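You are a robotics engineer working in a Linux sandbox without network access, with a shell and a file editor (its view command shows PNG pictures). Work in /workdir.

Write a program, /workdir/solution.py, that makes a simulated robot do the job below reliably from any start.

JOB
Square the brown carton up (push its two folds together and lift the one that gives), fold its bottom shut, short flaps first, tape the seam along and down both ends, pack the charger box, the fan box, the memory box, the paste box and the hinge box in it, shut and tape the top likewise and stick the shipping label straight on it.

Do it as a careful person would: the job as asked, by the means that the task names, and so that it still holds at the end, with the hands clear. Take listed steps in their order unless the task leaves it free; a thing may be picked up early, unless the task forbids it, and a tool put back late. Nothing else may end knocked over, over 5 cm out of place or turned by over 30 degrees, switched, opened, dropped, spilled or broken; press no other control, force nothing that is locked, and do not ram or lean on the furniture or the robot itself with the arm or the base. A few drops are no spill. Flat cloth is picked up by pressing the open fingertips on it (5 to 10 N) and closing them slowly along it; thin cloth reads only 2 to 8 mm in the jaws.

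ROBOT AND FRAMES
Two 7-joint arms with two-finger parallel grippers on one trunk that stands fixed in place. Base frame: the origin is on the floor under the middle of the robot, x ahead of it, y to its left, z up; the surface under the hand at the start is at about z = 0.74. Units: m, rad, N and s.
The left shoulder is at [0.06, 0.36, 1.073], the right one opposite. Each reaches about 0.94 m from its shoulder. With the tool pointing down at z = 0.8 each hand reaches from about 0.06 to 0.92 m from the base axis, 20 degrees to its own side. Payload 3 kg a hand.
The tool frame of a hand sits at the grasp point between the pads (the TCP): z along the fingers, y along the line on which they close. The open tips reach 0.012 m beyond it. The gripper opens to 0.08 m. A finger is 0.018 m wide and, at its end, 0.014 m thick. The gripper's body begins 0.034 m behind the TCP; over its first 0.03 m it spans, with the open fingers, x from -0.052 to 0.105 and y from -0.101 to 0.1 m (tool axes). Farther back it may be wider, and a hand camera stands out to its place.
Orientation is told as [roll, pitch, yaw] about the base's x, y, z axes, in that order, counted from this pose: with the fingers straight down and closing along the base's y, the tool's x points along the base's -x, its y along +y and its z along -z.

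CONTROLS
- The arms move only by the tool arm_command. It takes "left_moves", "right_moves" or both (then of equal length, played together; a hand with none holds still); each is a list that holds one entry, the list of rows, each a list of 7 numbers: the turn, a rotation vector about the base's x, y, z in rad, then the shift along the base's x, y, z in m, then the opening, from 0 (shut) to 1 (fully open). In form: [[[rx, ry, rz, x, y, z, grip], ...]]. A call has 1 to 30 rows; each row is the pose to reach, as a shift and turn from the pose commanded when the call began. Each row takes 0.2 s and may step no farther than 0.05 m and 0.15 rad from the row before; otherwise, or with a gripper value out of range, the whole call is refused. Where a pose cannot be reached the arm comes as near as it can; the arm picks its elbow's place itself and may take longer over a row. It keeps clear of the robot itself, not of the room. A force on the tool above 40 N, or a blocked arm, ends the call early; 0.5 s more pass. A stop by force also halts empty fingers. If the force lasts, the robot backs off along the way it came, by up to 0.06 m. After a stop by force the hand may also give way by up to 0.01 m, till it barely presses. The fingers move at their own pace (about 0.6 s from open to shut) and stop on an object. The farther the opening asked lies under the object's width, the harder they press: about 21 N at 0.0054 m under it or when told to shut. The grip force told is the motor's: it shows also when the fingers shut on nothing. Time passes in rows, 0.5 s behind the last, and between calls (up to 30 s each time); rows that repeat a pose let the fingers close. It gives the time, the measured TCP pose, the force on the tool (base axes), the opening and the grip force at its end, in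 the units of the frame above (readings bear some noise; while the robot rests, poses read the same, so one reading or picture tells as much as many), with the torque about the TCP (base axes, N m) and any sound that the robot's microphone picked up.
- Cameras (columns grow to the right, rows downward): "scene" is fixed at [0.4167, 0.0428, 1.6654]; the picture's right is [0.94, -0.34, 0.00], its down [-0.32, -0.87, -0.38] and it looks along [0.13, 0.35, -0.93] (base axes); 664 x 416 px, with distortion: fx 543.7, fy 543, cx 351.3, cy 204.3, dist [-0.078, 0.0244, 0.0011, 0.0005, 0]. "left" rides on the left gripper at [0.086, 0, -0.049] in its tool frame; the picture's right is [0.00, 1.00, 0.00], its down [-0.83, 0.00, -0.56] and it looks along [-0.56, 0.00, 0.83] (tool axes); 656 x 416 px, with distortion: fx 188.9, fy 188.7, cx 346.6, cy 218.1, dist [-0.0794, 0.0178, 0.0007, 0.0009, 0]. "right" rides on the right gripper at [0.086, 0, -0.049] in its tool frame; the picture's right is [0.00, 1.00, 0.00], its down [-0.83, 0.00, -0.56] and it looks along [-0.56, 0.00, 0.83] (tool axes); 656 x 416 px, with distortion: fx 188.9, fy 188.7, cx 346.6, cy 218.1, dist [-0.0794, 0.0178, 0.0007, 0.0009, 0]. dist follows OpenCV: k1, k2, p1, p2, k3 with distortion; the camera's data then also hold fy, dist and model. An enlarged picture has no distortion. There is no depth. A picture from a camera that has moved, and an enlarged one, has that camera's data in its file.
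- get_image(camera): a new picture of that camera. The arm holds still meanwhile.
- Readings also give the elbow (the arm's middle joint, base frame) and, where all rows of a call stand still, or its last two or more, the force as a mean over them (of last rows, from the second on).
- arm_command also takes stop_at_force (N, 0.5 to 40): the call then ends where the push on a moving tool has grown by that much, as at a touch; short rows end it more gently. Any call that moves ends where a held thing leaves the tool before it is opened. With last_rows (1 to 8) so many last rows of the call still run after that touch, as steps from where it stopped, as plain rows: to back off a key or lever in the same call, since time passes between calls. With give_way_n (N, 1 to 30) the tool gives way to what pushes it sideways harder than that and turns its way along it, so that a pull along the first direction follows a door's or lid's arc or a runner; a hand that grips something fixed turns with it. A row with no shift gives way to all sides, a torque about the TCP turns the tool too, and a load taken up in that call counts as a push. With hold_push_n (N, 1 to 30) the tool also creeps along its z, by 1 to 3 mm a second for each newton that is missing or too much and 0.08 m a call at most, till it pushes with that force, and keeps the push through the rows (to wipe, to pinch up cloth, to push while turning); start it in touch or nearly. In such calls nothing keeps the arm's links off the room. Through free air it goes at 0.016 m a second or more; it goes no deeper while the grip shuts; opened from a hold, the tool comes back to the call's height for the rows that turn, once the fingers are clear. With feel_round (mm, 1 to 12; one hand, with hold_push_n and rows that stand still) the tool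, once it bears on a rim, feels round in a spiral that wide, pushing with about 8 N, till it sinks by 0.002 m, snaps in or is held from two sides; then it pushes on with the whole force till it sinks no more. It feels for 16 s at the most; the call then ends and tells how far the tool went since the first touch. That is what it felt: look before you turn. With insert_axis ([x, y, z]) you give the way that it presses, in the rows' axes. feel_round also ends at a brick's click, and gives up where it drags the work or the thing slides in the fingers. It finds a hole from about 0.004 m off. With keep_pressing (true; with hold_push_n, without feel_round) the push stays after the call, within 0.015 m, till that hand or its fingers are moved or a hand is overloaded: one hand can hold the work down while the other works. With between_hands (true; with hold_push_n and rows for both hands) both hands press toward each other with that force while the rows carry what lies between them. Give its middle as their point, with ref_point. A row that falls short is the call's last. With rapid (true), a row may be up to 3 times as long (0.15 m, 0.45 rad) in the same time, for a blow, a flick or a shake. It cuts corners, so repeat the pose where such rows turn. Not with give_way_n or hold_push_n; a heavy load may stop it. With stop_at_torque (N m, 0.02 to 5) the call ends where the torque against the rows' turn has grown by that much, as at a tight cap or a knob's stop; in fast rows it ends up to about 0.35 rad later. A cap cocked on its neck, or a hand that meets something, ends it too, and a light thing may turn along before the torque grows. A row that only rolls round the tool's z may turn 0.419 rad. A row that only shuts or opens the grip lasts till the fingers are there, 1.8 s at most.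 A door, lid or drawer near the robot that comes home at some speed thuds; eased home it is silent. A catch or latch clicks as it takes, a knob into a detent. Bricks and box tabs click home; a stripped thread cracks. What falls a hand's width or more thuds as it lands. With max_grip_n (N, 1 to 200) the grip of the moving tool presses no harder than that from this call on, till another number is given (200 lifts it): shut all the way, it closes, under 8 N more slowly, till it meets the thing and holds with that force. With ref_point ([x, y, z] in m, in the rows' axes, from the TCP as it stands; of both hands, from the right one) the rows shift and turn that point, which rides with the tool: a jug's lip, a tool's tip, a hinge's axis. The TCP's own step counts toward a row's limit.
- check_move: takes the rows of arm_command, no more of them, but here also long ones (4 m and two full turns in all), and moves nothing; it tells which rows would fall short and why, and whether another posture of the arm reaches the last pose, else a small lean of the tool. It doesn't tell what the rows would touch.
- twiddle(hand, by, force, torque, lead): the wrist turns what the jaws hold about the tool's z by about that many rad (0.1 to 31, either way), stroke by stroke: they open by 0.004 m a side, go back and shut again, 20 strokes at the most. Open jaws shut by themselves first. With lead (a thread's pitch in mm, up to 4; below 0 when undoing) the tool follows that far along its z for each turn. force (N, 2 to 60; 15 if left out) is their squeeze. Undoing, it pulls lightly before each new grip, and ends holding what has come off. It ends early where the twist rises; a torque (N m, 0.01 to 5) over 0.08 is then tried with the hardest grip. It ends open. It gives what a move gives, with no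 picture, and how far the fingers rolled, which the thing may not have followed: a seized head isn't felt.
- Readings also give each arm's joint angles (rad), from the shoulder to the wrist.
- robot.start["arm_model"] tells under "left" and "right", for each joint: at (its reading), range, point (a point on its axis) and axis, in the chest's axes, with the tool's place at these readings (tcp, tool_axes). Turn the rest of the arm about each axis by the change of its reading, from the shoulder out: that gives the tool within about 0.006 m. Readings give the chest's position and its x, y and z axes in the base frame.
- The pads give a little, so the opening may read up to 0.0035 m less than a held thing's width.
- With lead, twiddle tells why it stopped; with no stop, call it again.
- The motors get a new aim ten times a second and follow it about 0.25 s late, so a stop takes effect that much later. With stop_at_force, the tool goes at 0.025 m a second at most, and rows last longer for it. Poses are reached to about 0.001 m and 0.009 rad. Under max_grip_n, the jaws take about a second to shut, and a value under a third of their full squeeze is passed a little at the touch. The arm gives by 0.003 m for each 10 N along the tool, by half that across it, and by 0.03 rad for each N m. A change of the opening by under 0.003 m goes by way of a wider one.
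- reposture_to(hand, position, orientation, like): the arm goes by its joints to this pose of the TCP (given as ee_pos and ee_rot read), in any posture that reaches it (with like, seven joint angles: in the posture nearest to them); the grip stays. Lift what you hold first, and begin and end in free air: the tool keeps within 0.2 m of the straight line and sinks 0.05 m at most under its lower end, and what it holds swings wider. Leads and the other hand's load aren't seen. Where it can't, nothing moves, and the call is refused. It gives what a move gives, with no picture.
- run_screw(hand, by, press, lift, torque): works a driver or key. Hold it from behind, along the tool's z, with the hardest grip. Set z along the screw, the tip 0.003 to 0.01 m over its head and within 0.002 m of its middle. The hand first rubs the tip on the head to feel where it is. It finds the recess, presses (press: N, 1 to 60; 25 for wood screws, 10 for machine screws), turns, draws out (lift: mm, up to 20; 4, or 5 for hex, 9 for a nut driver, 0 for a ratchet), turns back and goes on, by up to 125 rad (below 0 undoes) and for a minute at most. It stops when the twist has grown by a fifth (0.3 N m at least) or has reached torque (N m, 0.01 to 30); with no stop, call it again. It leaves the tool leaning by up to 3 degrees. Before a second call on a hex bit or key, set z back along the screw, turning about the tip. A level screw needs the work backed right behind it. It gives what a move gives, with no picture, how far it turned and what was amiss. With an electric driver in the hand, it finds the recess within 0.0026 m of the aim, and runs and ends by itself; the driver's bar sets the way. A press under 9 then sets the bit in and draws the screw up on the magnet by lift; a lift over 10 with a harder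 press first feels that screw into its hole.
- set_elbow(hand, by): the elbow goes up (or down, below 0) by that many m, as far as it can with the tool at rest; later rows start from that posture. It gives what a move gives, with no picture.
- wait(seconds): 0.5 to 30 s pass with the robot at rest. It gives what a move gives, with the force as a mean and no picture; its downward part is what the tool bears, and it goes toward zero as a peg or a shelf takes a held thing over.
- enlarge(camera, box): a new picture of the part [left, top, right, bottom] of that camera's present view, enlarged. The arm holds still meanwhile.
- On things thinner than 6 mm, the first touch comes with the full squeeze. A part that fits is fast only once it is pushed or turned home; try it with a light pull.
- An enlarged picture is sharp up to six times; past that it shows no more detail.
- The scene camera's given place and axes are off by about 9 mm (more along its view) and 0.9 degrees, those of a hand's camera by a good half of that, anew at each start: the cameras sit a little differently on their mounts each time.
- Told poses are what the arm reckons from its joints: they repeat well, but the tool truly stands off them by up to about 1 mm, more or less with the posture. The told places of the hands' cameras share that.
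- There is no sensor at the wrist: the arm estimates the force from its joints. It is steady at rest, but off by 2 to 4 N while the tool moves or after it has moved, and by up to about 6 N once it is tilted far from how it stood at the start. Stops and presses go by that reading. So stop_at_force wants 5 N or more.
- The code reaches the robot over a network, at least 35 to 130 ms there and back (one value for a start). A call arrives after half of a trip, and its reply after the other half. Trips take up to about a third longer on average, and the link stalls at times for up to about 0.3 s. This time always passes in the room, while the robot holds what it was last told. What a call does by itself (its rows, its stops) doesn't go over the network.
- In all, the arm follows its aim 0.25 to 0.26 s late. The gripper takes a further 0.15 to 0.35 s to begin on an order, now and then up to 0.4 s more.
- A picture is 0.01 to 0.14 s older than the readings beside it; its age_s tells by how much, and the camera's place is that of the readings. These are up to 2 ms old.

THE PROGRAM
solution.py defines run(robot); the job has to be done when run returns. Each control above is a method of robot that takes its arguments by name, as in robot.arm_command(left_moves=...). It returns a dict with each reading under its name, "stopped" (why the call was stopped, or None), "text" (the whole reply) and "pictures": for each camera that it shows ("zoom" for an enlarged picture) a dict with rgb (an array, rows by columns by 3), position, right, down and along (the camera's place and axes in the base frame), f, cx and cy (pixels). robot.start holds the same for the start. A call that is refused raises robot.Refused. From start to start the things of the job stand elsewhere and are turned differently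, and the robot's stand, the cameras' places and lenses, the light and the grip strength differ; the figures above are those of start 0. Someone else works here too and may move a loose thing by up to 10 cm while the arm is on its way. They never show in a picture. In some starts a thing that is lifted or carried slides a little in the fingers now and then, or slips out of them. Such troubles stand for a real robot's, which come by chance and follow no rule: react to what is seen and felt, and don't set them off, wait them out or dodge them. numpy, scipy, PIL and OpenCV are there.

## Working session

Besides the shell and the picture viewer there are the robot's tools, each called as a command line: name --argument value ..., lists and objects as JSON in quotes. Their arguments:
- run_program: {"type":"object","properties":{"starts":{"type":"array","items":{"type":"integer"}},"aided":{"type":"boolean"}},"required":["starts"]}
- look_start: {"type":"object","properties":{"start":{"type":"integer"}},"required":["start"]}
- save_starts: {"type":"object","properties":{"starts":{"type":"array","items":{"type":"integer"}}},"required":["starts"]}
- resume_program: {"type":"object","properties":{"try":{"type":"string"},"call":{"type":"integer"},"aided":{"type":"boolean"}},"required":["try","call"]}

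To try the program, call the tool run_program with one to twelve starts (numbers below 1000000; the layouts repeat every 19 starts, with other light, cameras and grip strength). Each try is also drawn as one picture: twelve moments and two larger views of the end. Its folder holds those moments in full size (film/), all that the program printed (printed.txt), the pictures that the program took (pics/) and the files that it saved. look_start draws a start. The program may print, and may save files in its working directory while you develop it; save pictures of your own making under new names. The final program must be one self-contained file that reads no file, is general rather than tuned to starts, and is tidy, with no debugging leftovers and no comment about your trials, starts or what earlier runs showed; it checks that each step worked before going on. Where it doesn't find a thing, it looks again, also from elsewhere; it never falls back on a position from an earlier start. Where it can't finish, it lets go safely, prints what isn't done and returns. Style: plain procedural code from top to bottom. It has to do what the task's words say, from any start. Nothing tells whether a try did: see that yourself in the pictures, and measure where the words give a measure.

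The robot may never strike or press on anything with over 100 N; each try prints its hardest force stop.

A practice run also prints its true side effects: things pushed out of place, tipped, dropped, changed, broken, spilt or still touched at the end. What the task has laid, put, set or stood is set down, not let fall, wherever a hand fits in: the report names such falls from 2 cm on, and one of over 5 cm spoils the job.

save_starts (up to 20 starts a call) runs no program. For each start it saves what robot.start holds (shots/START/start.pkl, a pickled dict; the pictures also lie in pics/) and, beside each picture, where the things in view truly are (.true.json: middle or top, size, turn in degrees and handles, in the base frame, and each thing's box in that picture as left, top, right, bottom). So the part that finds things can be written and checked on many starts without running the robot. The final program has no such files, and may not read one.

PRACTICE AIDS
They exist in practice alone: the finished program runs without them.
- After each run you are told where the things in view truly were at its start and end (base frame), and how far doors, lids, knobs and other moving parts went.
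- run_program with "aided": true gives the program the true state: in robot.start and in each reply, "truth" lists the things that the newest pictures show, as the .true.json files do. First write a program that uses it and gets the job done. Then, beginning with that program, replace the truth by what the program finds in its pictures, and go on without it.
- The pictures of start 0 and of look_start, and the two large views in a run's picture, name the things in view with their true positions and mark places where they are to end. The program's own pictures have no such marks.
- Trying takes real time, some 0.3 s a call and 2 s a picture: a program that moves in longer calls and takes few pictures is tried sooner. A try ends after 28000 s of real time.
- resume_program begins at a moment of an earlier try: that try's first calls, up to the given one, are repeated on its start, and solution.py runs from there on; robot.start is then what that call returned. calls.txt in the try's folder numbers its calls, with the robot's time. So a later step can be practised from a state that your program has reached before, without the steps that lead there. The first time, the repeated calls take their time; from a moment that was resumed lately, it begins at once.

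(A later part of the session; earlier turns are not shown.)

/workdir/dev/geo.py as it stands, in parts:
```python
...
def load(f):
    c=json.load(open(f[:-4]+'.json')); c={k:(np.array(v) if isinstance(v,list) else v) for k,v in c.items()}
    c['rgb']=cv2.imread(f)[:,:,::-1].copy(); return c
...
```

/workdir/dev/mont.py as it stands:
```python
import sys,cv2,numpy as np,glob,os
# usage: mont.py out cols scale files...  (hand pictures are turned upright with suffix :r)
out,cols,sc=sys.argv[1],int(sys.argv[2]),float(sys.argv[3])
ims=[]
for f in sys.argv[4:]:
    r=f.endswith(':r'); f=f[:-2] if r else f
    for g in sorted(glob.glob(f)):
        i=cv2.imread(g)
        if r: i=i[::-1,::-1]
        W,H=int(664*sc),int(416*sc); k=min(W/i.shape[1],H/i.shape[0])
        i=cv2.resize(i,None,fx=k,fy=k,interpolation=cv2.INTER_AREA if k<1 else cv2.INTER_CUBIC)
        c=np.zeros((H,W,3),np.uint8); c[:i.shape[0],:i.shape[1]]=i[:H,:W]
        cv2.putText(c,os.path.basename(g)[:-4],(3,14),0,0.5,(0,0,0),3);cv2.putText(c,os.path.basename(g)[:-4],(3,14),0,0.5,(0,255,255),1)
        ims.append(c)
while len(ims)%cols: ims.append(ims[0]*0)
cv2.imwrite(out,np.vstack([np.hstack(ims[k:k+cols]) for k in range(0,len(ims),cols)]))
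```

View /workdir/v/a.png

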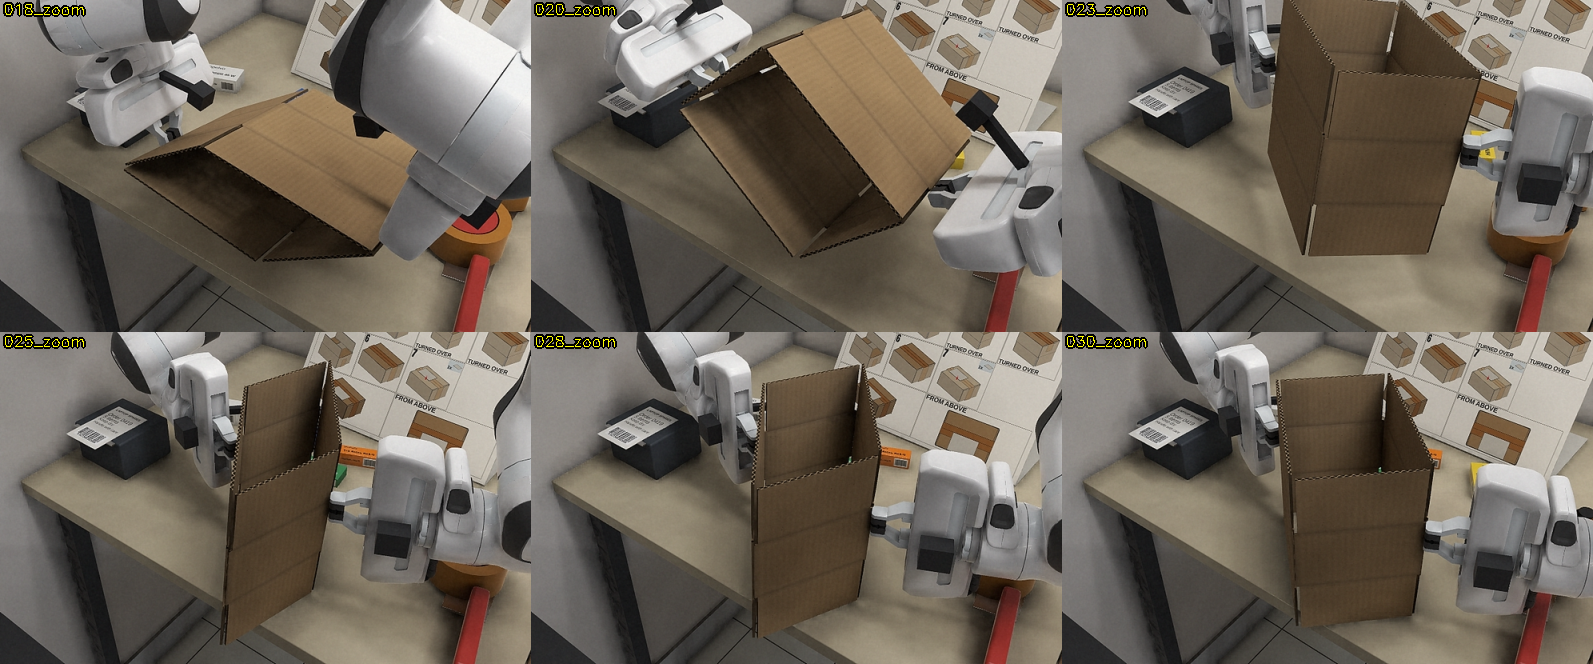

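```bash
cd /workdir && ls && cat dev/lib.py && cat dev/steps.py && cat dev/last.sh
```

```text
dev
pics
runs
shots
solution.py
start0
v
import numpy as np, cv2, pickle, json
from scipy.spatial.transform import Rotation as Rot
np.set_printoptions(precision=4, suppress=True, linewidth=200)
R0 = np.diag([-1., 1., -1.])
A = lambda *v: np.array(v, float)
X, Y, Z = np.eye(3)
def rv(v): return Rot.from_rotvec(np.asarray(v, float)).as_matrix()
def Rx(d): return rv([np.radians(d), 0, 0])
def Ry(d): return rv([0, np.radians(d), 0])
def Rz(d): return rv([0, 0, np.radians(d)])
def sind(d): return np.sin(np.radians(d))
def cosd(d): return np.cos(np.radians(d))
def unit(v):
    v = np.asarray(v, float); return v / np.linalg.norm(v)
def frame(z, y):
    z = unit(z); y = np.asarray(y, float); y = unit(y - z * (y @ z))
    return np.column_stack([np.cross(y, z), y, z])
def aim(z, x):
    return frame(z, np.cross(z, x))
S = {}; CMD = {}; HANDS = ('left', 'right')
LOG = open('log.txt', 'w')
def log(*a):
    print(*a, file=LOG, flush=True)
def take(r):
    S['r'] = r; S['n'] = S.get('n', -1) + 1
    for h in HANDS:
        if h + '_ee_pos' in r:
            S[h] = (np.array(r[h + '_ee_pos']), Rot.from_euler('xyz', r[h + '_ee_rot']).as_matrix() @ R0)
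            S['q' + h] = np.array(r[h + '_joint angles']); S['F' + h] = np.array(r[h + '_force']); S['o' + h] = r[h + '_opening']
    return r
def init(robot, grips=None):
    S['robot'] = robot; take(robot.start)
    if 'left' not in S: take(robot.wait(seconds=0.5))
    for i, h in enumerate(HANDS):
        CMD[h] = (*S[h], (0 if S['r'][h + '_grasp_force'] > 3 else min(1, S['o' + h] / 0.08)) if grips is None else grips[i])
def sync(h): CMD[h] = (*S[h], CMD[h][2])
def move(left=None, right=None, v=0.2, w=0.7, **kw):
    T = {h: (t if isinstance(t, list) else [t]) for h, t in (('left', left), ('right', right)) if t is not None}
    m = max(len(t) for t in T.values()); last = dict(CMD); rows = {h: [] for h in T}
    for k in range(m):
        D = {}; n = 1
        for h, L in T.items():
            t = L[min(k, len(L) - 1)]; p, R, g = last[h]
            t = (np.array(t[0], float), t[1], t[2] if len(t) > 2 else g)
            d = t[0] - p; o = Rot.from_matrix(t[1] @ R.T).as_rotvec(); D[h] = (p, R, d, o, t[2]); last[h] = t
            n = max(n, int(np.ceil(max(np.linalg.norm(d) / (v * .2), np.linalg.norm(o) / (w * .2)) - 1e-6)))
        for h, (p, R, d, o, g) in D.items():
            rows[h] += [(p + d * i / n, rv(o * i / n) @ R, g) for i in range(1, n + 1)]
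    N = len(next(iter(rows.values())))
    for s in range(0, N, 30):
        a = {}
        for h in T:
            p, R, g = CMD[h]
            a[h + '_moves'] = [[[*map(float, Rot.from_matrix(t[1] @ R.T).as_rotvec()), *map(float, t[0] - p), float(t[2])] for t in rows[h][s:s + 30]]]
        r = take(S['robot'].arm_command(**a, **kw))
        for h in T:
            t = rows[h][s:s + 30][-1]; CMD[h] = t
            e = S[h][0] - t[0]; ea = np.linalg.norm(Rot.from_matrix(t[1] @ S[h][1].T).as_rotvec())
            log('#%d t%.0f' % (S['n'], r['time_s']), h[0], 'p', S[h][0], 'err', np.round(e * 1000, 1), '%.1f' % np.degrees(ea), 'F', r[h + '_force'], 'o', r[h + '_opening'], 'q', np.round(S['q' + h], 2), r['stopped'] or '')
            if r['stopped'] or np.linalg.norm(e) > 0.015 or ea > 0.1 or 'hold_push_n' in kw or 'give_way_n' in kw: sync(h)
        for k in r:
            if not any(x in k for x in ('_ee_', '_force', 'torque', 'opening', 'joint', 'elbow', 'chest', 'truth', 'pictures', 'text', 'time_s', 'stopped', 'stops so', 'mean force')): log('    ', k, r[k])
        if r['stopped']: break
    return r
def rel(h, d, g=None):
    p, R, g0 = CMD[h]; return (p + np.array(d, float), R, g0 if g is None else g)
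def grip(h, g, **kw):
    return move(**{h: [rel(h, [0, 0, 0], g)] * 2}, **kw)
def camlook(pos, at, right):
    al = unit(np.array(at) - np.array(pos)); rt = np.array(right, float); rt = unit(rt - al * (rt @ al)); dn = np.cross(al, rt)
    C = np.column_stack([rt, dn, al]); Ct = np.column_stack([[0, 1, 0], [-.8276, 0, -.5613], [-.5613, 0, .8276]])
    R = Rot.from_matrix(C @ Ct.T).as_matrix()
    return (np.array(pos) - R @ np.array([0.086, 0, -0.049]), R)
TR = {}
def pic(*cams, show='carton'):
    T = {}
    for c in cams:
        r = S['robot'].get_image(camera=c); S['n'] += 1
        for t in r.get('truth', []): T[t['name'].replace('brown carton', 'C')] = t
    TR.update(T)
    log('  pic#%d' % S['n'], ' '.join('%s=%s' % (''.join(w[0] for w in n.split()[1:]), t['now']) for n, t in sorted(T.items()) if 'now' in t))
    for n, t in T.items():
        if n in ('C', 'C inside') or (show != 'carton' and any(s in n for s in show.split())):
            log('     ', n, t.get('centre', t.get('top')), 'yaw', t.get('yaw'), 'tilt', t.get('tilt'), t.get('foot_top_z', ''))
    return r
def zoom(c, box):
    S['n'] += 1; return S['robot'].enlarge(camera=c, box=box)
def wait(s):
    r = take(S['robot'].wait(seconds=s)); log('#%d wait' % S['n'], 'FL', r['left_force'], r['left_ft_torque'], 'FR', r['right_force'], r['right_ft_torque']); return r
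def repost(h, p, R, like=None):
    kw = {} if like is None else {'like': [float(x) for x in like]}
    r = take(S['robot'].reposture_to(hand=h, position=[float(x) for x in p], orientation=[float(x) for x in Rot.from_matrix(R @ R0.T).as_euler('xyz')], **kw)); sync(h)
    log('#%d repost' % S['n'], h, S[h][0], S['q' + h], r['stopped'] or ''); return r
def proj(c, P):
    P = np.asarray(P, float); d = P - c['position']; z = d @ c['along']; x = d @ c['right'] / z; y = d @ c['down'] / z
    if 'dist' in c:
        k1, k2, p1, p2, k3 = c['dist']; r2 = x * x + y * y; s = 1 + k1 * r2 + k2 * r2 * r2
        x, y = x * s + 2 * p1 * x * y + p2 * (r2 + 2 * x * x), y * s + p1 * (r2 + 2 * y * y) + 2 * p2 * x * y
    return np.stack([c['f'] * x + c['cx'], c.get('fy', c['f']) * y + c['cy']], -1)
CAM = {}
def camnow(c):
    if c not in CAM:
        CAM[c] = (S['robot'].get_image(camera=c)['pictures'][c], S.get(c)); S['n'] += 1
    k, pose = CAM[c]
    if c == 'scene': return k
    M = S[c][1] @ pose[1].T
    return dict(k, position=S[c][0] + M @ (k['position'] - pose[0]), **{a: M @ k[a] for a in ('right', 'down', 'along')})
def peek(c, P, size=0.2, show='carton'):
    k = camnow(c); u, v = proj(k, P); w = max(40, size / 2 * k['f'] / ((np.array(P) - k['position']) @ k['along'])); h = w * .63
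    r = zoom(c, [int(max(0, u - w)), int(max(0, v - h)), int(min(655, u + w)), int(min(415, v + h))])
    T = {t['name'].replace('brown carton', 'C'): t for t in r.get('truth', [])}; TR.update(T)
    log('  peek#%d' % S['n'], ' '.join('%s=%s' % (''.join(w[0] for w in n.split()[1:]), t['now']) for n, t in sorted(T.items()) if 'now' in t))
    for n, t in T.items():
        if n in ('C', 'C inside') or (show != 'carton' and any(s in n for s in show.split())):
            log('     ', n, t.get('centre', t.get('top')), 'yaw', t.get('yaw'), 'tilt', t.get('tilt'), t.get('foot_top_z', ''), t.get('size') if 'gun' not in n and n[0] != 'C' else '')
    return r
gp = A(-0.042,-0.017,0.002)
def gun(roller, lean, az=90):
    xg = -A(0,cosd(lean),sind(lean)); zg = -X; Gm = Rz(az)@np.column_stack([xg, np.cross(zg,xg), zg])
    return (A(*roller) + Gm @ (gp - A(0.1415,-0.0505,0)), Gm @ R0)
ZT = 0.74
def flat_truth():
    T = {t['name']: t for t in S['robot'].start['truth']}['brown carton inside']
    yaw = T['yaw'] + 90; G = Rz(yaw)
    return A(*T['top'][:2], ZT) + G @ A(0.04, -0.075, 0), yaw
def drag(c, yaw, c2):
    def P(c, yaw, s, z): return (c + Rz(yaw) @ A(0, s, z), Rz(yaw) @ R0, 0)
    move(left=P(c, yaw, 0.14, 0.12), right=P(c, yaw, -0.11, 0.12))
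    move(left=P(c, yaw, 0.14, 0.03), right=P(c, yaw, -0.11, 0.03), v=0.12)
    move(left=P(c, yaw, 0.14, 0.017), right=P(c, yaw, -0.11, 0.020), v=0.02)
    move(left=[P(c+(c2-c)*k, yaw*(1-k), 0.14, 0.017) for k in (.25,.5,.75,1)], right=[P(c+(c2-c)*k, yaw*(1-k), -0.11, 0.020) for k in (.25,.5,.75,1)], v=0.06)
    move(left=rel('left', 0.12*Z), right=rel('right', 0.12*Z))

def square(c, goal, over):
    e = A(0.009, 0, 0.0122); off = -0.026
    def hand(s, P, lean, D=np.eye(3)):
        R = D @ Rx(-s*lean) @ aim(-Z, -s*Y); return (P - R @ e, R, 0.05)
    x = c[0] + off; yl = c[1] + 0.185; yr = c[1] - 0.185
    L = lambda y, z: hand(1, A(x, y, z), 8)
    Rr = lambda y, z: hand(-1, A(x, y, z), 10)
    move(left=L(yl+0.006,0.86), right=Rr(yr-0.006,0.86))
    move(left=L(yl+0.006,0.75), right=Rr(yr-0.006,0.75), v=0.1)
    move(left=L(yl+0.006,0.7405), right=Rr(yr-0.006,0.741), v=0.015)
    zl = (S['left'][0] + S['left'][1] @ e)[2] + 0.0005; zr = (S['right'][0] + S['right'][1] @ e)[2] + 0.0056; log('zl', zl, 'zr', zr)
    move(left=L(yl+0.006,zl), right=Rr(yr-0.006,zr), v=0.03)
    sq = 0.004
    move(left=L(yl-sq,zl), right=Rr(yr+sq,zr), v=0.02)
    move(right=[Rr(yl - 0.22 - 0.15*cosd(a) + sq, zr + 0.15*(sind(a) - sind(2))) for a in (3,4,5,6,8,10,12,15,18,21,24)])
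    diag = lambda a: np.sqrt(.22**2 + .15**2 + 2*.22*.15*cosd(a))
    def both(m, a, tilt, ll, lr, up):
        D = Ry(up) @ Rx(-tilt); h = diag(a)/2 - np.interp(a, [24, 90, 130], [sq, 0.002, 0])
        return [hand(s, m + D @ A(off, s*h, 0), l, Ry(up)) for s, l in ((1, ll), (-1, lr))]
    def sweep(k0, k1, n):
        K = [A(*k0) + (A(*k1) - A(*k0)) * i / n for i in range(1, n + 1)]
        P = [both(k[:3], *k[3:]) for k in K]; move(left=[p[0] for p in P], right=[p[1] for p in P])
        peek('scene', c+0.12*Z, 0.7)
    t0 = np.degrees(np.arctan2(.15*sind(24), .22+.15*cosd(24)))
    K = [(c[0], yl - (.22+.15*cosd(24))/2, zl + .075*sind(24), 24, t0, 8, 10, 0),
         (c[0], goal[1]-0.02, 0.88, 30, 9, 18, 18, 0),
         (goal[0], goal[1]-0.03, 0.94, 75, -5, 62, 62, 0),
         (goal[0], goal[1]-0.02, 0.94, 80, -5, 64, 64, 90),
         (goal[0], goal[1], 0.867, over, -12, 66, 66, 90),
         (goal[0], goal[1], 0.863, over-15, -12, 66, 66, 90),
         (goal[0], goal[1], 0.863, 75, -12, 66, 66, 90)]
    for k0, k1, n in zip(K, K[1:], (12, 20, 25, 20, 10, 20)): sweep(k0, k1, n)
#!/bin/bash
# show log of newest run and montage of its own pictures: last.sh [cols] [scale]
cd /workdir; R=$(ls -d runs/* | tail -1); echo $R
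if [ -z "$Q" ]; then sed 's/ q \[[^]]*\]//' $R/log.txt; else cat $R/log.txt; fi | grep -v inside | cut -c1-${W:-190}
python3 dev/mont.py v/a.png ${1:-3} ${2:-0.8} $(ls $R/pics/*.png | grep -v /000_ | tail -${N:-18}); date
```

```bash
cd /workdir && tail -n 60 solution.py; ls runs; ls runs/010_start13; cat runs/010_start13/calls.txt; cat dev/geo.py; cat dev/kin.py; cat dev/mont.py
```

```text
    log('  peek#%d' % S['n'], ' '.join('%s=%s' % (''.join(w[0] for w in n.split()[1:]), t['now']) for n, t in sorted(T.items()) if 'now' in t))
    for n, t in T.items():
        if n in ('C', 'C inside') or (show != 'carton' and any(s in n for s in show.split())):
            log('     ', n, t.get('centre', t.get('top')), 'yaw', t.get('yaw'), 'tilt', t.get('tilt'), t.get('foot_top_z', ''), t.get('size') if 'gun' not in n and n[0] != 'C' else '')
    return r
gp = A(-0.042,-0.017,0.002)
def gun(roller, lean, az=90):
    xg = -A(0,cosd(lean),sind(lean)); zg = -X; Gm = Rz(az)@np.column_stack([xg, np.cross(zg,xg), zg])
    return (A(*roller) + Gm @ (gp - A(0.1415,-0.0505,0)), Gm @ R0)
ZT = 0.74
def flat_truth():
    T = {t['name']: t for t in S['robot'].start['truth']}['brown carton inside']
    yaw = T['yaw'] + 90; G = Rz(yaw)
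    return A(*T['top'][:2], ZT) + G @ A(0.04, -0.075, 0), yaw
def drag(c, yaw, c2):
    def P(c, yaw, s, z): return (c + Rz(yaw) @ A(0, s, z), Rz(yaw) @ R0, 0)
    move(left=P(c, yaw, 0.14, 0.12), right=P(c, yaw, -0.11, 0.12))
    move(left=P(c, yaw, 0.14, 0.03), right=P(c, yaw, -0.11, 0.03), v=0.12)
    move(left=P(c, yaw, 0.14, 0.017), right=P(c, yaw, -0.11, 0.020), v=0.02)
    move(left=[P(c+(c2-c)*k, yaw*(1-k), 0.14, 0.017) for k in (.25,.5,.75,1)], right=[P(c+(c2-c)*k, yaw*(1-k), -0.11, 0.020) for k in (.25,.5,.75,1)], v=0.06)
    move(left=rel('left', 0.12*Z), right=rel('right', 0.12*Z))

def square(c, goal, over):
    e = A(0.009, 0, 0.0122); off = -0.026
    def hand(s, P, lean, D=np.eye(3)):
        R = D @ Rx(-s*lean) @ aim(-Z, -s*Y); return (P - R @ e, R, 0.05)
    x = c[0] + off; yl = c[1] + 0.185; yr = c[1] - 0.185
    L = lambda y, z: hand(1, A(x, y, z), 8)
    Rr = lambda y, z: hand(-1, A(x, y, z), 10)
    move(left=L(yl+0.006,0.86), right=Rr(yr-0.006,0.86))
    move(left=L(yl+0.006,0.75), right=Rr(yr-0.006,0.75), v=0.1)
    move(left=L(yl+0.006,0.7405), right=Rr(yr-0.006,0.741), v=0.015)
    zl = (S['left'][0] + S['left'][1] @ e)[2] + 0.0005; zr = (S['right'][0] + S['right'][1] @ e)[2] + 0.0056; log('zl', zl, 'zr', zr)
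    move(left=L(yl+0.006,zl), right=Rr(yr-0.006,zr), v=0.03)
    sq = 0.004
    move(left=L(yl-sq,zl), right=Rr(yr+sq,zr), v=0.02)
    move(right=[Rr(yl - 0.22 - 0.15*cosd(a) + sq, zr + 0.15*(sind(a) - sind(2))) for a in (3,4,5,6,8,10,12,15,18,21,24)])
    diag = lambda a: np.sqrt(.22**2 + .15**2 + 2*.22*.15*cosd(a))
    def both(m, a, tilt, ll, lr, up):
        D = Ry(up) @ Rx(-tilt); h = diag(a)/2 - np.interp(a, [24, 90, 130], [sq, 0.002, 0])
        return [hand(s, m + D @ A(off, s*h, 0), l, Ry(up)) for s, l in ((1, ll), (-1, lr))]
    def sweep(k0, k1, n):
        K = [A(*k0) + (A(*k1) - A(*k0)) * i / n for i in range(1, n + 1)]
        P = [both(k[:3], *k[3:]) for k in K]; move(left=[p[0] for p in P], right=[p[1] for p in P])
        peek('scene', c+0.12*Z, 0.7)
    t0 = np.degrees(np.arctan2(.15*sind(24), .22+.15*cosd(24)))
    K = [(c[0], yl - (.22+.15*cosd(24))/2, zl + .075*sind(24), 24, t0, 8, 10, 0),
         (c[0], goal[1]-0.02, 0.88, 30, 9, 18, 18, 0),
         (goal[0], goal[1]-0.03, 0.94, 75, -5, 62, 62, 0),
         (goal[0], goal[1]-0.02, 0.94, 80, -5, 64, 64, 90),
         (goal[0], goal[1], 0.867, over, -12, 66, 66, 90),
         (goal[0], goal[1], 0.863, over-15, -12, 66, 66, 90),
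         (goal[0], goal[1], 0.863, 75, -12, 66, 66, 90)]
    for k0, k1, n in zip(K, K[1:], (12, 20, 25, 20, 10, 20)): sweep(k0, k1, n)
def run(robot):
    init(robot)
    c, yaw = flat_truth(); c2 = A(0.44,0.11,ZT)
    drag(c, yaw, c2); pic('scene')
    c2[:2] = A(*TR['C inside']['top'][:2])+[0.04,-0.075]
    square(c2, A(0.46,0.08), 130)
002_start1
003_start1
004_start1
005_start1
006_start1
007_start1
008_start1
009_start1
010_start13
calls.txt
film
film.png
log.txt
pics
printed.txt
solution.py
1 1.9 s arm_command
2 3.3 s arm_command
3 4.8 s arm_command
4 7.8 s arm_command
5 9.0 s arm_command
6 9.1 s get_image
7 12.1 s arm_command
8 13.9 s arm_command
9 15.4 s arm_command
10 16.2 s arm_command
11 17.4 s arm_command
12 20.2 s arm_command
13 23.2 s arm_command
14 23.4 s get_image
15 23.4 s enlarge
16 28.1 s arm_command
17 28.2 s enlarge
18 33.8 s arm_command
19 33.9 s enlarge
20 38.5 s arm_command
21 38.6 s enlarge
22 41.2 s arm_command
23 41.3 s enlarge
24 46.1 s arm_command
25 46.2 s enlarge
import numpy as np, cv2, json
def load(f):
    c=json.load(open(f[:-4]+'.json')); c={k:(np.array(v) if isinstance(v,list) else v) for k,v in c.items()}
    c['rgb']=cv2.imread(f)[:,:,::-1].copy(); return c
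def proj(c,P):
    P=np.asarray(P,float); d=P-c['position']; z=d@c['along']; x=d@c['right']/z; y=d@c['down']/z
    if 'dist' in c:
        k1,k2,p1,p2,k3=c['dist']; r2=x*x+y*y; s=1+k1*r2+k2*r2*r2+k3*r2**3
        x,y=x*s+2*p1*x*y+p2*(r2+2*x*x),y*s+p1*(r2+2*y*y)+2*p2*x*y
    return np.stack([c['f']*x+c['cx'],c.get('fy',c['f'])*y+c['cy']],-1)
def ray(c,uv):
    K=np.array([[c['f'],0,c['cx']],[0,c.get('fy',c['f']),c['cy']],[0,0,1.]])
    n=cv2.undistortPointsIter(np.array(uv,float).reshape(-1,1,2),K,np.array(c.get('dist',np.zeros(5)),float),None,None,(3,50,1e-9)).reshape(-1,2)
    return n[:,:1]*c['right']+n[:,1:]*c['down']+c['along']
def atz(c,uv,z):
    d=ray(c,uv); return c['position']+d*((z-c['position'][2])/d[:,2:])
def ortho(c,o,ex,ey,xr,yr,res,grid=0.01):
    xs=np.arange(xr[0],xr[1],res); ys=np.arange(yr[1],yr[0],-res)
    P=np.array(o)+xs[None,:,None]*np.array(ex)+ys[:,None,None]*np.array(ey)
    uv=proj(c,P).astype(np.float32); im=cv2.remap(c['rgb'],uv[...,0],uv[...,1],cv2.INTER_LINEAR)[:,:,::-1].copy()
    if grid:
        ov=im.copy()
        for x in np.arange(np.ceil(xr[0]/grid)*grid,xr[1],grid):
            u=int(round((x-xr[0])/res)); cv2.line(ov,(u,0),(u,9999),(255,255,0),1); cv2.putText(im,'%d'%round(x*1000),(u+1,10),0,.35,(0,255,255),1)
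        for y in np.arange(np.ceil(yr[0]/grid)*grid,yr[1],grid):
            u=int(round((yr[1]-y)/res)); cv2.line(ov,(0,u),(9999,u),(255,255,0),1); cv2.putText(im,'%d'%round(y*1000),(1,u-1),0,.35,(0,255,255),1)
        im=cv2.addWeighted(im,.8,ov,.2,0)
    return im
import numpy as np, pickle
from scipy.spatial.transform import Rotation as Rot
_M = pickle.load(open('/workdir/shots/1/start.pkl','rb'))['arm_model']
def _rot(a,t):
    K=np.array([[0,-a[2],a[1]],[a[2],0,-a[0]],[-a[1],a[0],0]]); return np.eye(3)+np.sin(t)*K+(1-np.cos(t))*K@K
MM={h:{k:np.array(v,float) for k,v in m.items()} for h,m in _M.items()}
for m in MM.values(): m['axis']/=np.linalg.norm(m['axis'],axis=1)[:,None]
CH=np.array([0,0,1.073])
def fk(h,q):
    m=MM[h]; R=np.eye(3); t=CH.copy(); P=[];AX=[]
    for i in range(7):
        P.append(R@m['point'][i]+t); AX.append(R@m['axis'][i])
        r=_rot(m['axis'][i],q[i]-m['at'][i]); t=t+R@(m['point'][i]-r@m['point'][i]); R=R@r
    return R@m['tcp']+t, R@m['tool_axes'].T, np.array(P), np.array(AX)
def ik(h,p,R,q,it=60,bias=0.05):
    m=MM[h]; lo,hi=m['range'].T; q=np.array(q,float)
    for k in range(it):
        t,Q,P,AX=fk(h,q); e=np.r_[p-t,0.3*Rot.from_matrix(R@Q.T).as_rotvec()]
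        J=np.vstack([np.cross(AX,t-P).T,0.3*AX.T]); Ji=J.T@np.linalg.inv(J@J.T+1e-4*np.eye(6))
        g=np.exp(-(q-lo)/0.3)-np.exp(-(hi-q)/0.3)
        dq=Ji@e+(np.eye(7)-Ji@J)@g*(bias*4 if k<it-8 else 0); dq*=min(1,0.3/max(1e-9,abs(dq).max())); q=np.clip(q+dq,lo,hi)
    return q,np.linalg.norm(e),min((q-lo).min(),(hi-q).min())
def allik(h,p,R,n=25,seed=0):
    rng=np.random.default_rng(seed); lo,hi=MM[h]['range'].T; out=[]
    for i in range(n):
        q0=rng.uniform(lo,hi); q0[:4]=MM[h]['at'][:4]+rng.normal(0,.4,4)
        q,e,mg=ik(h,np.array(p,float),R,q0)
        if e<1e-3 and not any(abs(q-o[0]).max()<0.6 for o in out): out.append((q,mg,fk(h,q)[2][3]))
    return sorted(out,key=lambda o:-o[1])
import sys,cv2,numpy as np,glob,os
# usage: mont.py out cols scale files...  (hand pictures are turned upright with suffix :r)
out,cols,sc=sys.argv[1],int(sys.argv[2]),float(sys.argv[3])
ims=[]
for f in sys.argv[4:]:
    r=f.endswith(':r'); f=f[:-2] if r else f
    for g in sorted(glob.glob(f)):
        i=cv2.imread(g)
        if r: i=i[::-1,::-1]
        W,H=int(664*sc),int(416*sc); k=min(W/i.shape[1],H/i.shape[0])
        i=cv2.resize(i,None,fx=k,fy=k,interpolation=cv2.INTER_AREA if k<1 else cv2.INTER_CUBIC)
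        c=np.zeros((H,W,3),np.uint8); c[:i.shape[0],:i.shape[1]]=i[:H,:W]
        cv2.putText(c,os.path.basename(g)[:-4],(3,14),0,0.5,(0,0,0),3);cv2.putText(c,os.path.basename(g)[:-4],(3,14),0,0.5,(0,255,255),1)
        ims.append(c)
while len(ims)%cols: ims.append(ims[0]*0)
cv2.imwrite(out,np.vstack([np.hstack(ims[k:k+cols]) for k in range(0,len(ims),cols)]))
```

View /workdir/runs/010_start13/film.png

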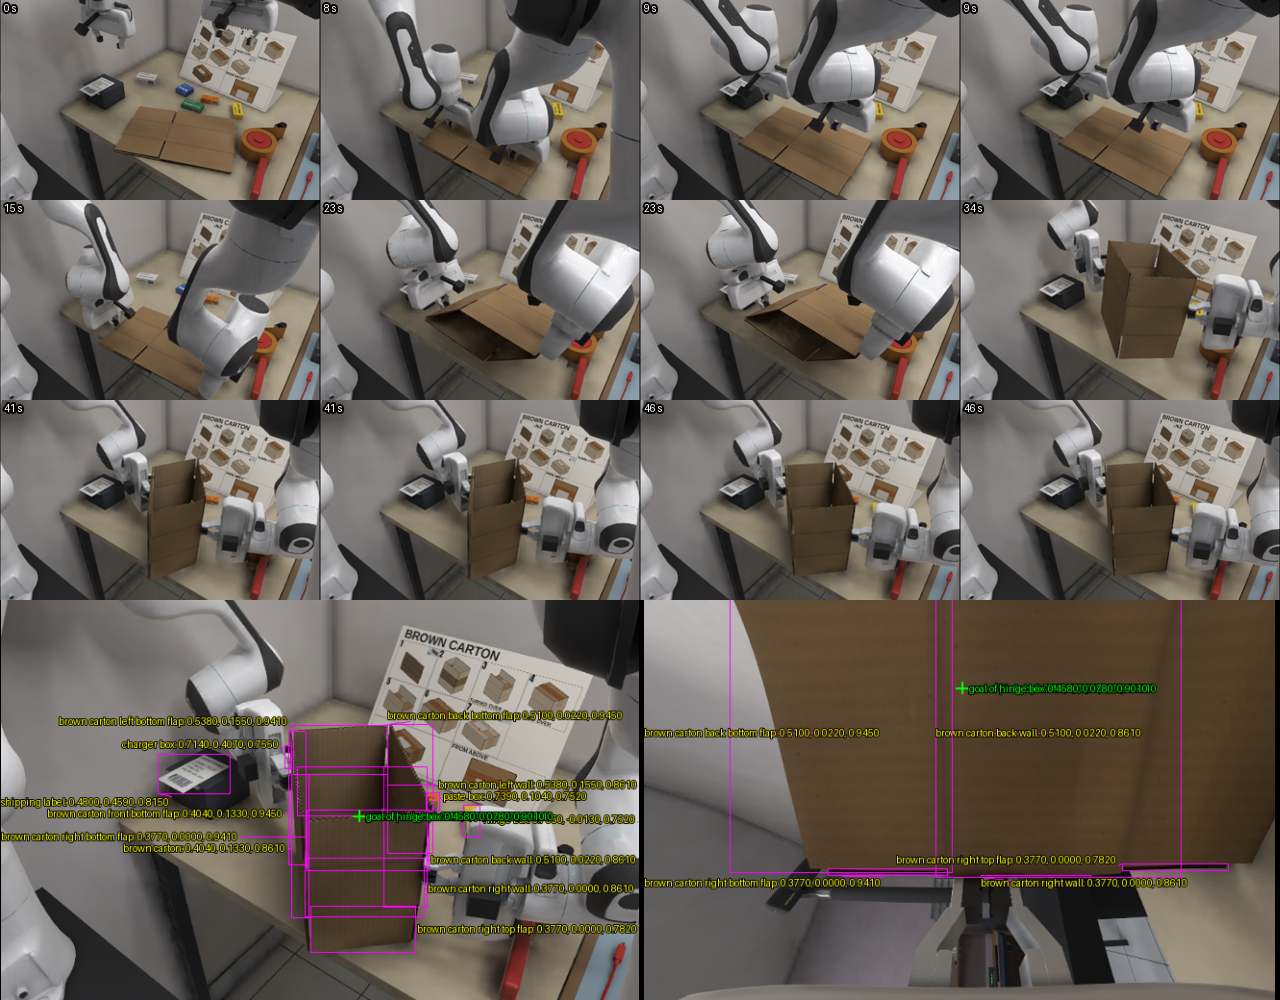

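```bash
cd /workdir && Q=1 W=220 dev/last.sh; cat runs/010_start13/printed.txt | head -40; python3 -c "
import json
for t in json.load(open('shots/13/pics/000_scene.true.json')): print(t)
" | cut -c1-420
```

```text
runs/010_start13
#1 t2 l p [0.4538 0.2235 0.8597] err [-0.2 -0.5 -0.3] 0.3 F [-0.5, -0.3, -1.0] o 0.0 q [ 0.1   0.05  0.22  2.67 -0.03  0.42  0.72] 
#1 t2 r p [ 0.5445 -0.0097  0.8603] err [ 0.9 -0.3  0.3] 0.2 F [-0.6, 0.0, 0.8] o 0.0 q [ 0.48  0.45  0.14  2.04 -0.1   0.65  0.33] 
#2 t3 l p [0.4543 0.2243 0.7701] err [0.3 0.3 0.1] 0.3 F [-0.2, -1.8, -0.6] o 0.0 q [ 0.18  0.35  0.11  2.62 -0.22  0.18  0.86] 
#2 t3 r p [ 0.5433 -0.0094  0.7701] err [-0.3 -0.   0.1] 0.2 F [1.1, 3.1, -0.3] o 0.0 q [ 0.51  0.65  0.11  2.01 -0.14  0.49  0.35] 
#3 t5 l p [0.4542 0.2237 0.7616] err [ 0.2 -0.3  4.6] 0.1 F [-3.1, 1.6, 12.1] o 0.0 q [ 0.19  0.38  0.09  2.62 -0.22  0.15  0.87] 
#3 t5 r p [ 0.5435 -0.0095  0.7644] err [-0.1 -0.1  4.4] 0.2 F [-1.5, 1.2, 8.0] o 0.0 q [ 0.51  0.66  0.11  2.   -0.14  0.48  0.36] 
#4 t8 l p [0.4417 0.2486 0.7617] err [ 1.7 -1.4  4.7] 0.4 F [2.9, -2.0, 11.7] o 0.0 q [ 0.08  0.36  0.12  2.67 -0.37  0.11  0.56] 
#4 t8 r p [ 0.4437 -0.0001  0.7644] err [ 3.7 -0.1  4.4] 0.5 F [7.2, 0.0, 7.6] o 0.0 q [ 0.71  0.53  0.03  2.27 -0.06  0.34  0.8 ] 
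#5 t9 l p [0.4401 0.2502 0.8756] err [ 0.1  0.2 -1.4] 0.4 F [1.0, -1.1, -1.3] o 0.0 q [-0.1  -0.06  0.39  2.74  0.04  0.45  0.26] 
#5 t9 r p [ 0.4403 -0.0005  0.8793] err [ 0.3 -0.5 -0.7] 0.1 F [0.1, 1.4, -1.6] o 0.0 q [ 0.7   0.24  0.06  2.32 -0.03  0.58  0.78] 
  pic#6 bbf=0.0 bw=178.0 lbf=0.0 ltf=0.0 lw=2.0 rbf=0.0 rtf=-0.0 rw=2.0
      C [0.443, 0.183, 0.742] yaw -87.0 tilt 0 [0.74, 0.743]
#7 t12 l p [0.417  0.308  0.8704] err [ 0.  -0.6 -0.4] 0.2 F [0.3, -0.7, -0.5] o 0.004 q [-0.19 -0.13  0.35  2.84  0.44  0.43  1.33] 
#7 t12 r p [ 0.417  -0.0959  0.8705] err [ 0.  -0.9  0. ] 0.4 F [-0.2, 1.3, -0.2] o 0.004 q [ 0.67  0.07 -0.03  2.64  0.42  0.36  1.83] 
#8 t14 l p [0.4174 0.3086 0.7609] err [ 0.4 -0.   0.1] 0.1 F [0.3, -0.6, 0.1] o 0.004 q [-0.2   0.33  0.36  2.77  0.5   0.04  1.22] 
#8 t14 r p [ 0.417  -0.0945  0.7606] err [0.  0.5 0.1] 0.3 F [-1.5, 0.2, 0.9] o 0.004 q [0.54 0.43 0.17 2.53 0.75 0.1  1.51] 
#9 t15 l p [0.417  0.3087 0.7544] err [0.  0.1 3.1] 0.1 F [1.1, 0.9, -0.2] o 0.004 q [-0.2   0.36  0.36  2.76  0.51  0.02  1.21] stopped in row 4 (right hand): the force on the tool passed its limit at 40 N (the readings
#9 t15 r p [ 0.4175 -0.0952  0.7535] err [ 0.5 -0.2  2. ] 0.3 F [0.8, 0.0, 0.2] o 0.004 q [0.52 0.45 0.19 2.52 0.76 0.08 1.5 ] stopped in row 4 (right hand): the force on the tool passed its limit at 40 N (the readings a
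zl 0.7440540458017142 zr 0.7486863404131875
#10 t16 l p [0.4171 0.3087 0.7543] err [ 0.1  0.1 -0.6] 0.1 F [1.2, 0.6, -0.3] o 0.004 q [-0.2   0.36  0.36  2.76  0.5   0.02  1.21] 
#10 t16 r p [ 0.4168 -0.095   0.7588] err [-0.2 -0.  -0.3] 0.3 F [1.2, 1.9, -1.1] o 0.004 q [0.53 0.44 0.18 2.53 0.75 0.09 1.51] 
#11 t17 l p [0.417  0.3026 0.7547] err [ 0.   4.  -0.2] 0.6 F [1.3, 12.6, -1.3] o 0.0042 q [-0.17  0.36  0.36  2.76  0.51  0.02  1.23] 
#11 t17 r p [ 0.4172 -0.0891  0.7582] err [ 0.2 -4.1 -0.9] 0.2 F [1.2, -11.3, -0.1] o 0.004 q [0.56 0.44 0.15 2.52 0.74 0.1  1.54] 
#12 t20 r p [ 0.417  -0.0759  0.8155] err [ 0.  -3.9  0.6] 0.2 F [-0.3, -9.9, 2.6] o 0.0042 q [0.71 0.26 0.01 2.57 0.58 0.24 1.72] 
#13 t23 l p [0.4171 0.2452 0.8606] err [ 0.1 -0.1 -0.8] 0.2 F [-0.1, 3.3, -2.3] o 0.004 q [-0.33 -0.05  0.65  2.79  0.87  0.44  1.08] 
#13 t23 r p [ 0.4167 -0.1253  0.9158] err [-0.3 -0.  -0.4] 0.4 F [1.5, -2.1, -0.6] o 0.004 q [ 0.59 -0.11 -0.03  2.7   0.61  0.45  1.6 ] 
  peek#15 bbf=0.0 bw=140.3 fbf=0.1 lbf=0.0 ltf=0.0 lw=39.7 rbf=0.0 rw=39.7
      C [0.436, 0.124, 0.835] yaw -90.0 tilt 13 [0.81, 0.859] 
#16 t28 l p [0.4343 0.2104 0.9499] err [ 0.3  0.1 -0.6] 0.1 F [1.6, 0.3, 1.0] o 0.004 q [-0.39 -0.1   0.39  2.68  1.32  1.19  0.6 ] 
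#16 t28 r p [ 0.434  -0.1107  0.9253] err [ 0.  -0.4  0.2] 0.2 F [0.8, -0.9, 0.4] o 0.004 q [ 0.55  0.02 -0.25  2.63  1.58  1.    0.56] 
  peek#17 bbf=0.0 bw=101.0 fbf=0.1 lbf=0.0 ltf=0.0 lw=79.0 rbf=0.0 rw=79.0
      C [0.448, 0.107, 0.884] yaw -94.0 tilt 38 [0.809, 0.958] 
#18 t34 l p [0.4696 0.2161 0.9654] err [ 0.   0.5 -0.6] 0.3 F [0.6, -0.2, -0.9] o 0.004 q [-0.37  0.41  0.25  2.21  1.01  1.78  2.07] 
#18 t34 r p [ 0.4449 -0.0956  0.9663] err [-0.1 -0.   0.3] 0.3 F [0.5, -2.3, -1.0] o 0.004 q [ 0.43  0.37 -0.3   2.28  1.35  1.8   2.03] 
  peek#19 bbf=0.0 bw=96.3 fbf=0.1 lbf=0.0 ltf=0.0 lw=83.7 rbf=0.0 rw=83.7
      C [0.402, 0.115, 0.949] yaw -128.0 tilt 99 [0.899, 1.0] 
#20 t38 l p [0.4742 0.1778 0.892 ] err [-0.1  0.5 -1. ] 0.2 F [-0.4, 0.7, 0.8] o 0.004 q [-0.3   0.6   0.27  2.17  1.06  1.64  1.99] 
#20 t38 r p [ 0.4393 -0.0173  0.8989] err [0.1 0.  5.9] 0.7 F [-2.1, -5.9, 14.5] o 0.0056 q [ 0.49  0.55 -0.18  2.21  1.52  1.7   1.95] 
  peek#21 bbf=0.0 bw=48.1 fbf=0.1 lbf=0.0 ltf=0.0 lw=131.9 rbf=0.0 rw=131.9
      C [0.384, 0.101, 0.871] yaw -146.0 tilt 95 [0.825, 0.917] 
#22 t41 l p [0.4787 0.1958 0.8889] err [ 0.6  0.3 -0.1] 0.2 F [0.8, -0.3, 0.1] o 0.0042 q [-0.32  0.61  0.25  2.14  1.03  1.66  1.99] 
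#22 t41 r p [ 0.4349 -0.0354  0.8885] err [-0.4  0.1 -0.5] 0.2 F [1.7, -0.4, -0.6] o 0.004 q [ 0.49  0.56 -0.22  2.23  1.5   1.72  1.92] 
  peek#23 bbf=0.0 bw=62.8 fbf=0.1 lbf=0.0 ltf=0.0 lw=117.2 rbf=0.0 rw=117.2
      C [0.39, 0.116, 0.867] yaw -144.0 tilt 92 [0.821, 0.913] 
#24 t46 l p [0.4832 0.2246 0.8898] err [ -3.9 -12.9   0.8] 0.8 F [1.6, -1.9, 1.0] o 0.004 q [-0.28  0.62  0.15  2.1   1.    1.74  1.98] stopped in row 18 (left hand): the arm was blocked (forearm on something outside); t
#24 t46 r p [ 0.4276 -0.0691  0.8887] err [ 1.2  8.4 -0.3] 0.3 F [-0.4, 0.4, 0.7] o 0.004 q [ 0.45  0.54 -0.25  2.27  1.44  1.75  1.89] stopped in row 18 (left hand): the arm was blocked (forearm on something outside); t
     the left forearm leant on something, up to 39 N 
     hardest press of base, trunk or arm so far 38 N
  peek#25 bbf=0.0 bw=90.4 fbf=0.1 lbf=0.0 lw=89.6 rbf=0.0 rtf=-0.0 rw=89.6
      C [0.404, 0.133, 0.861] yaw -136.0 tilt 90 [0.816, 0.907] 
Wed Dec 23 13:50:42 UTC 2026
time_s
things
```

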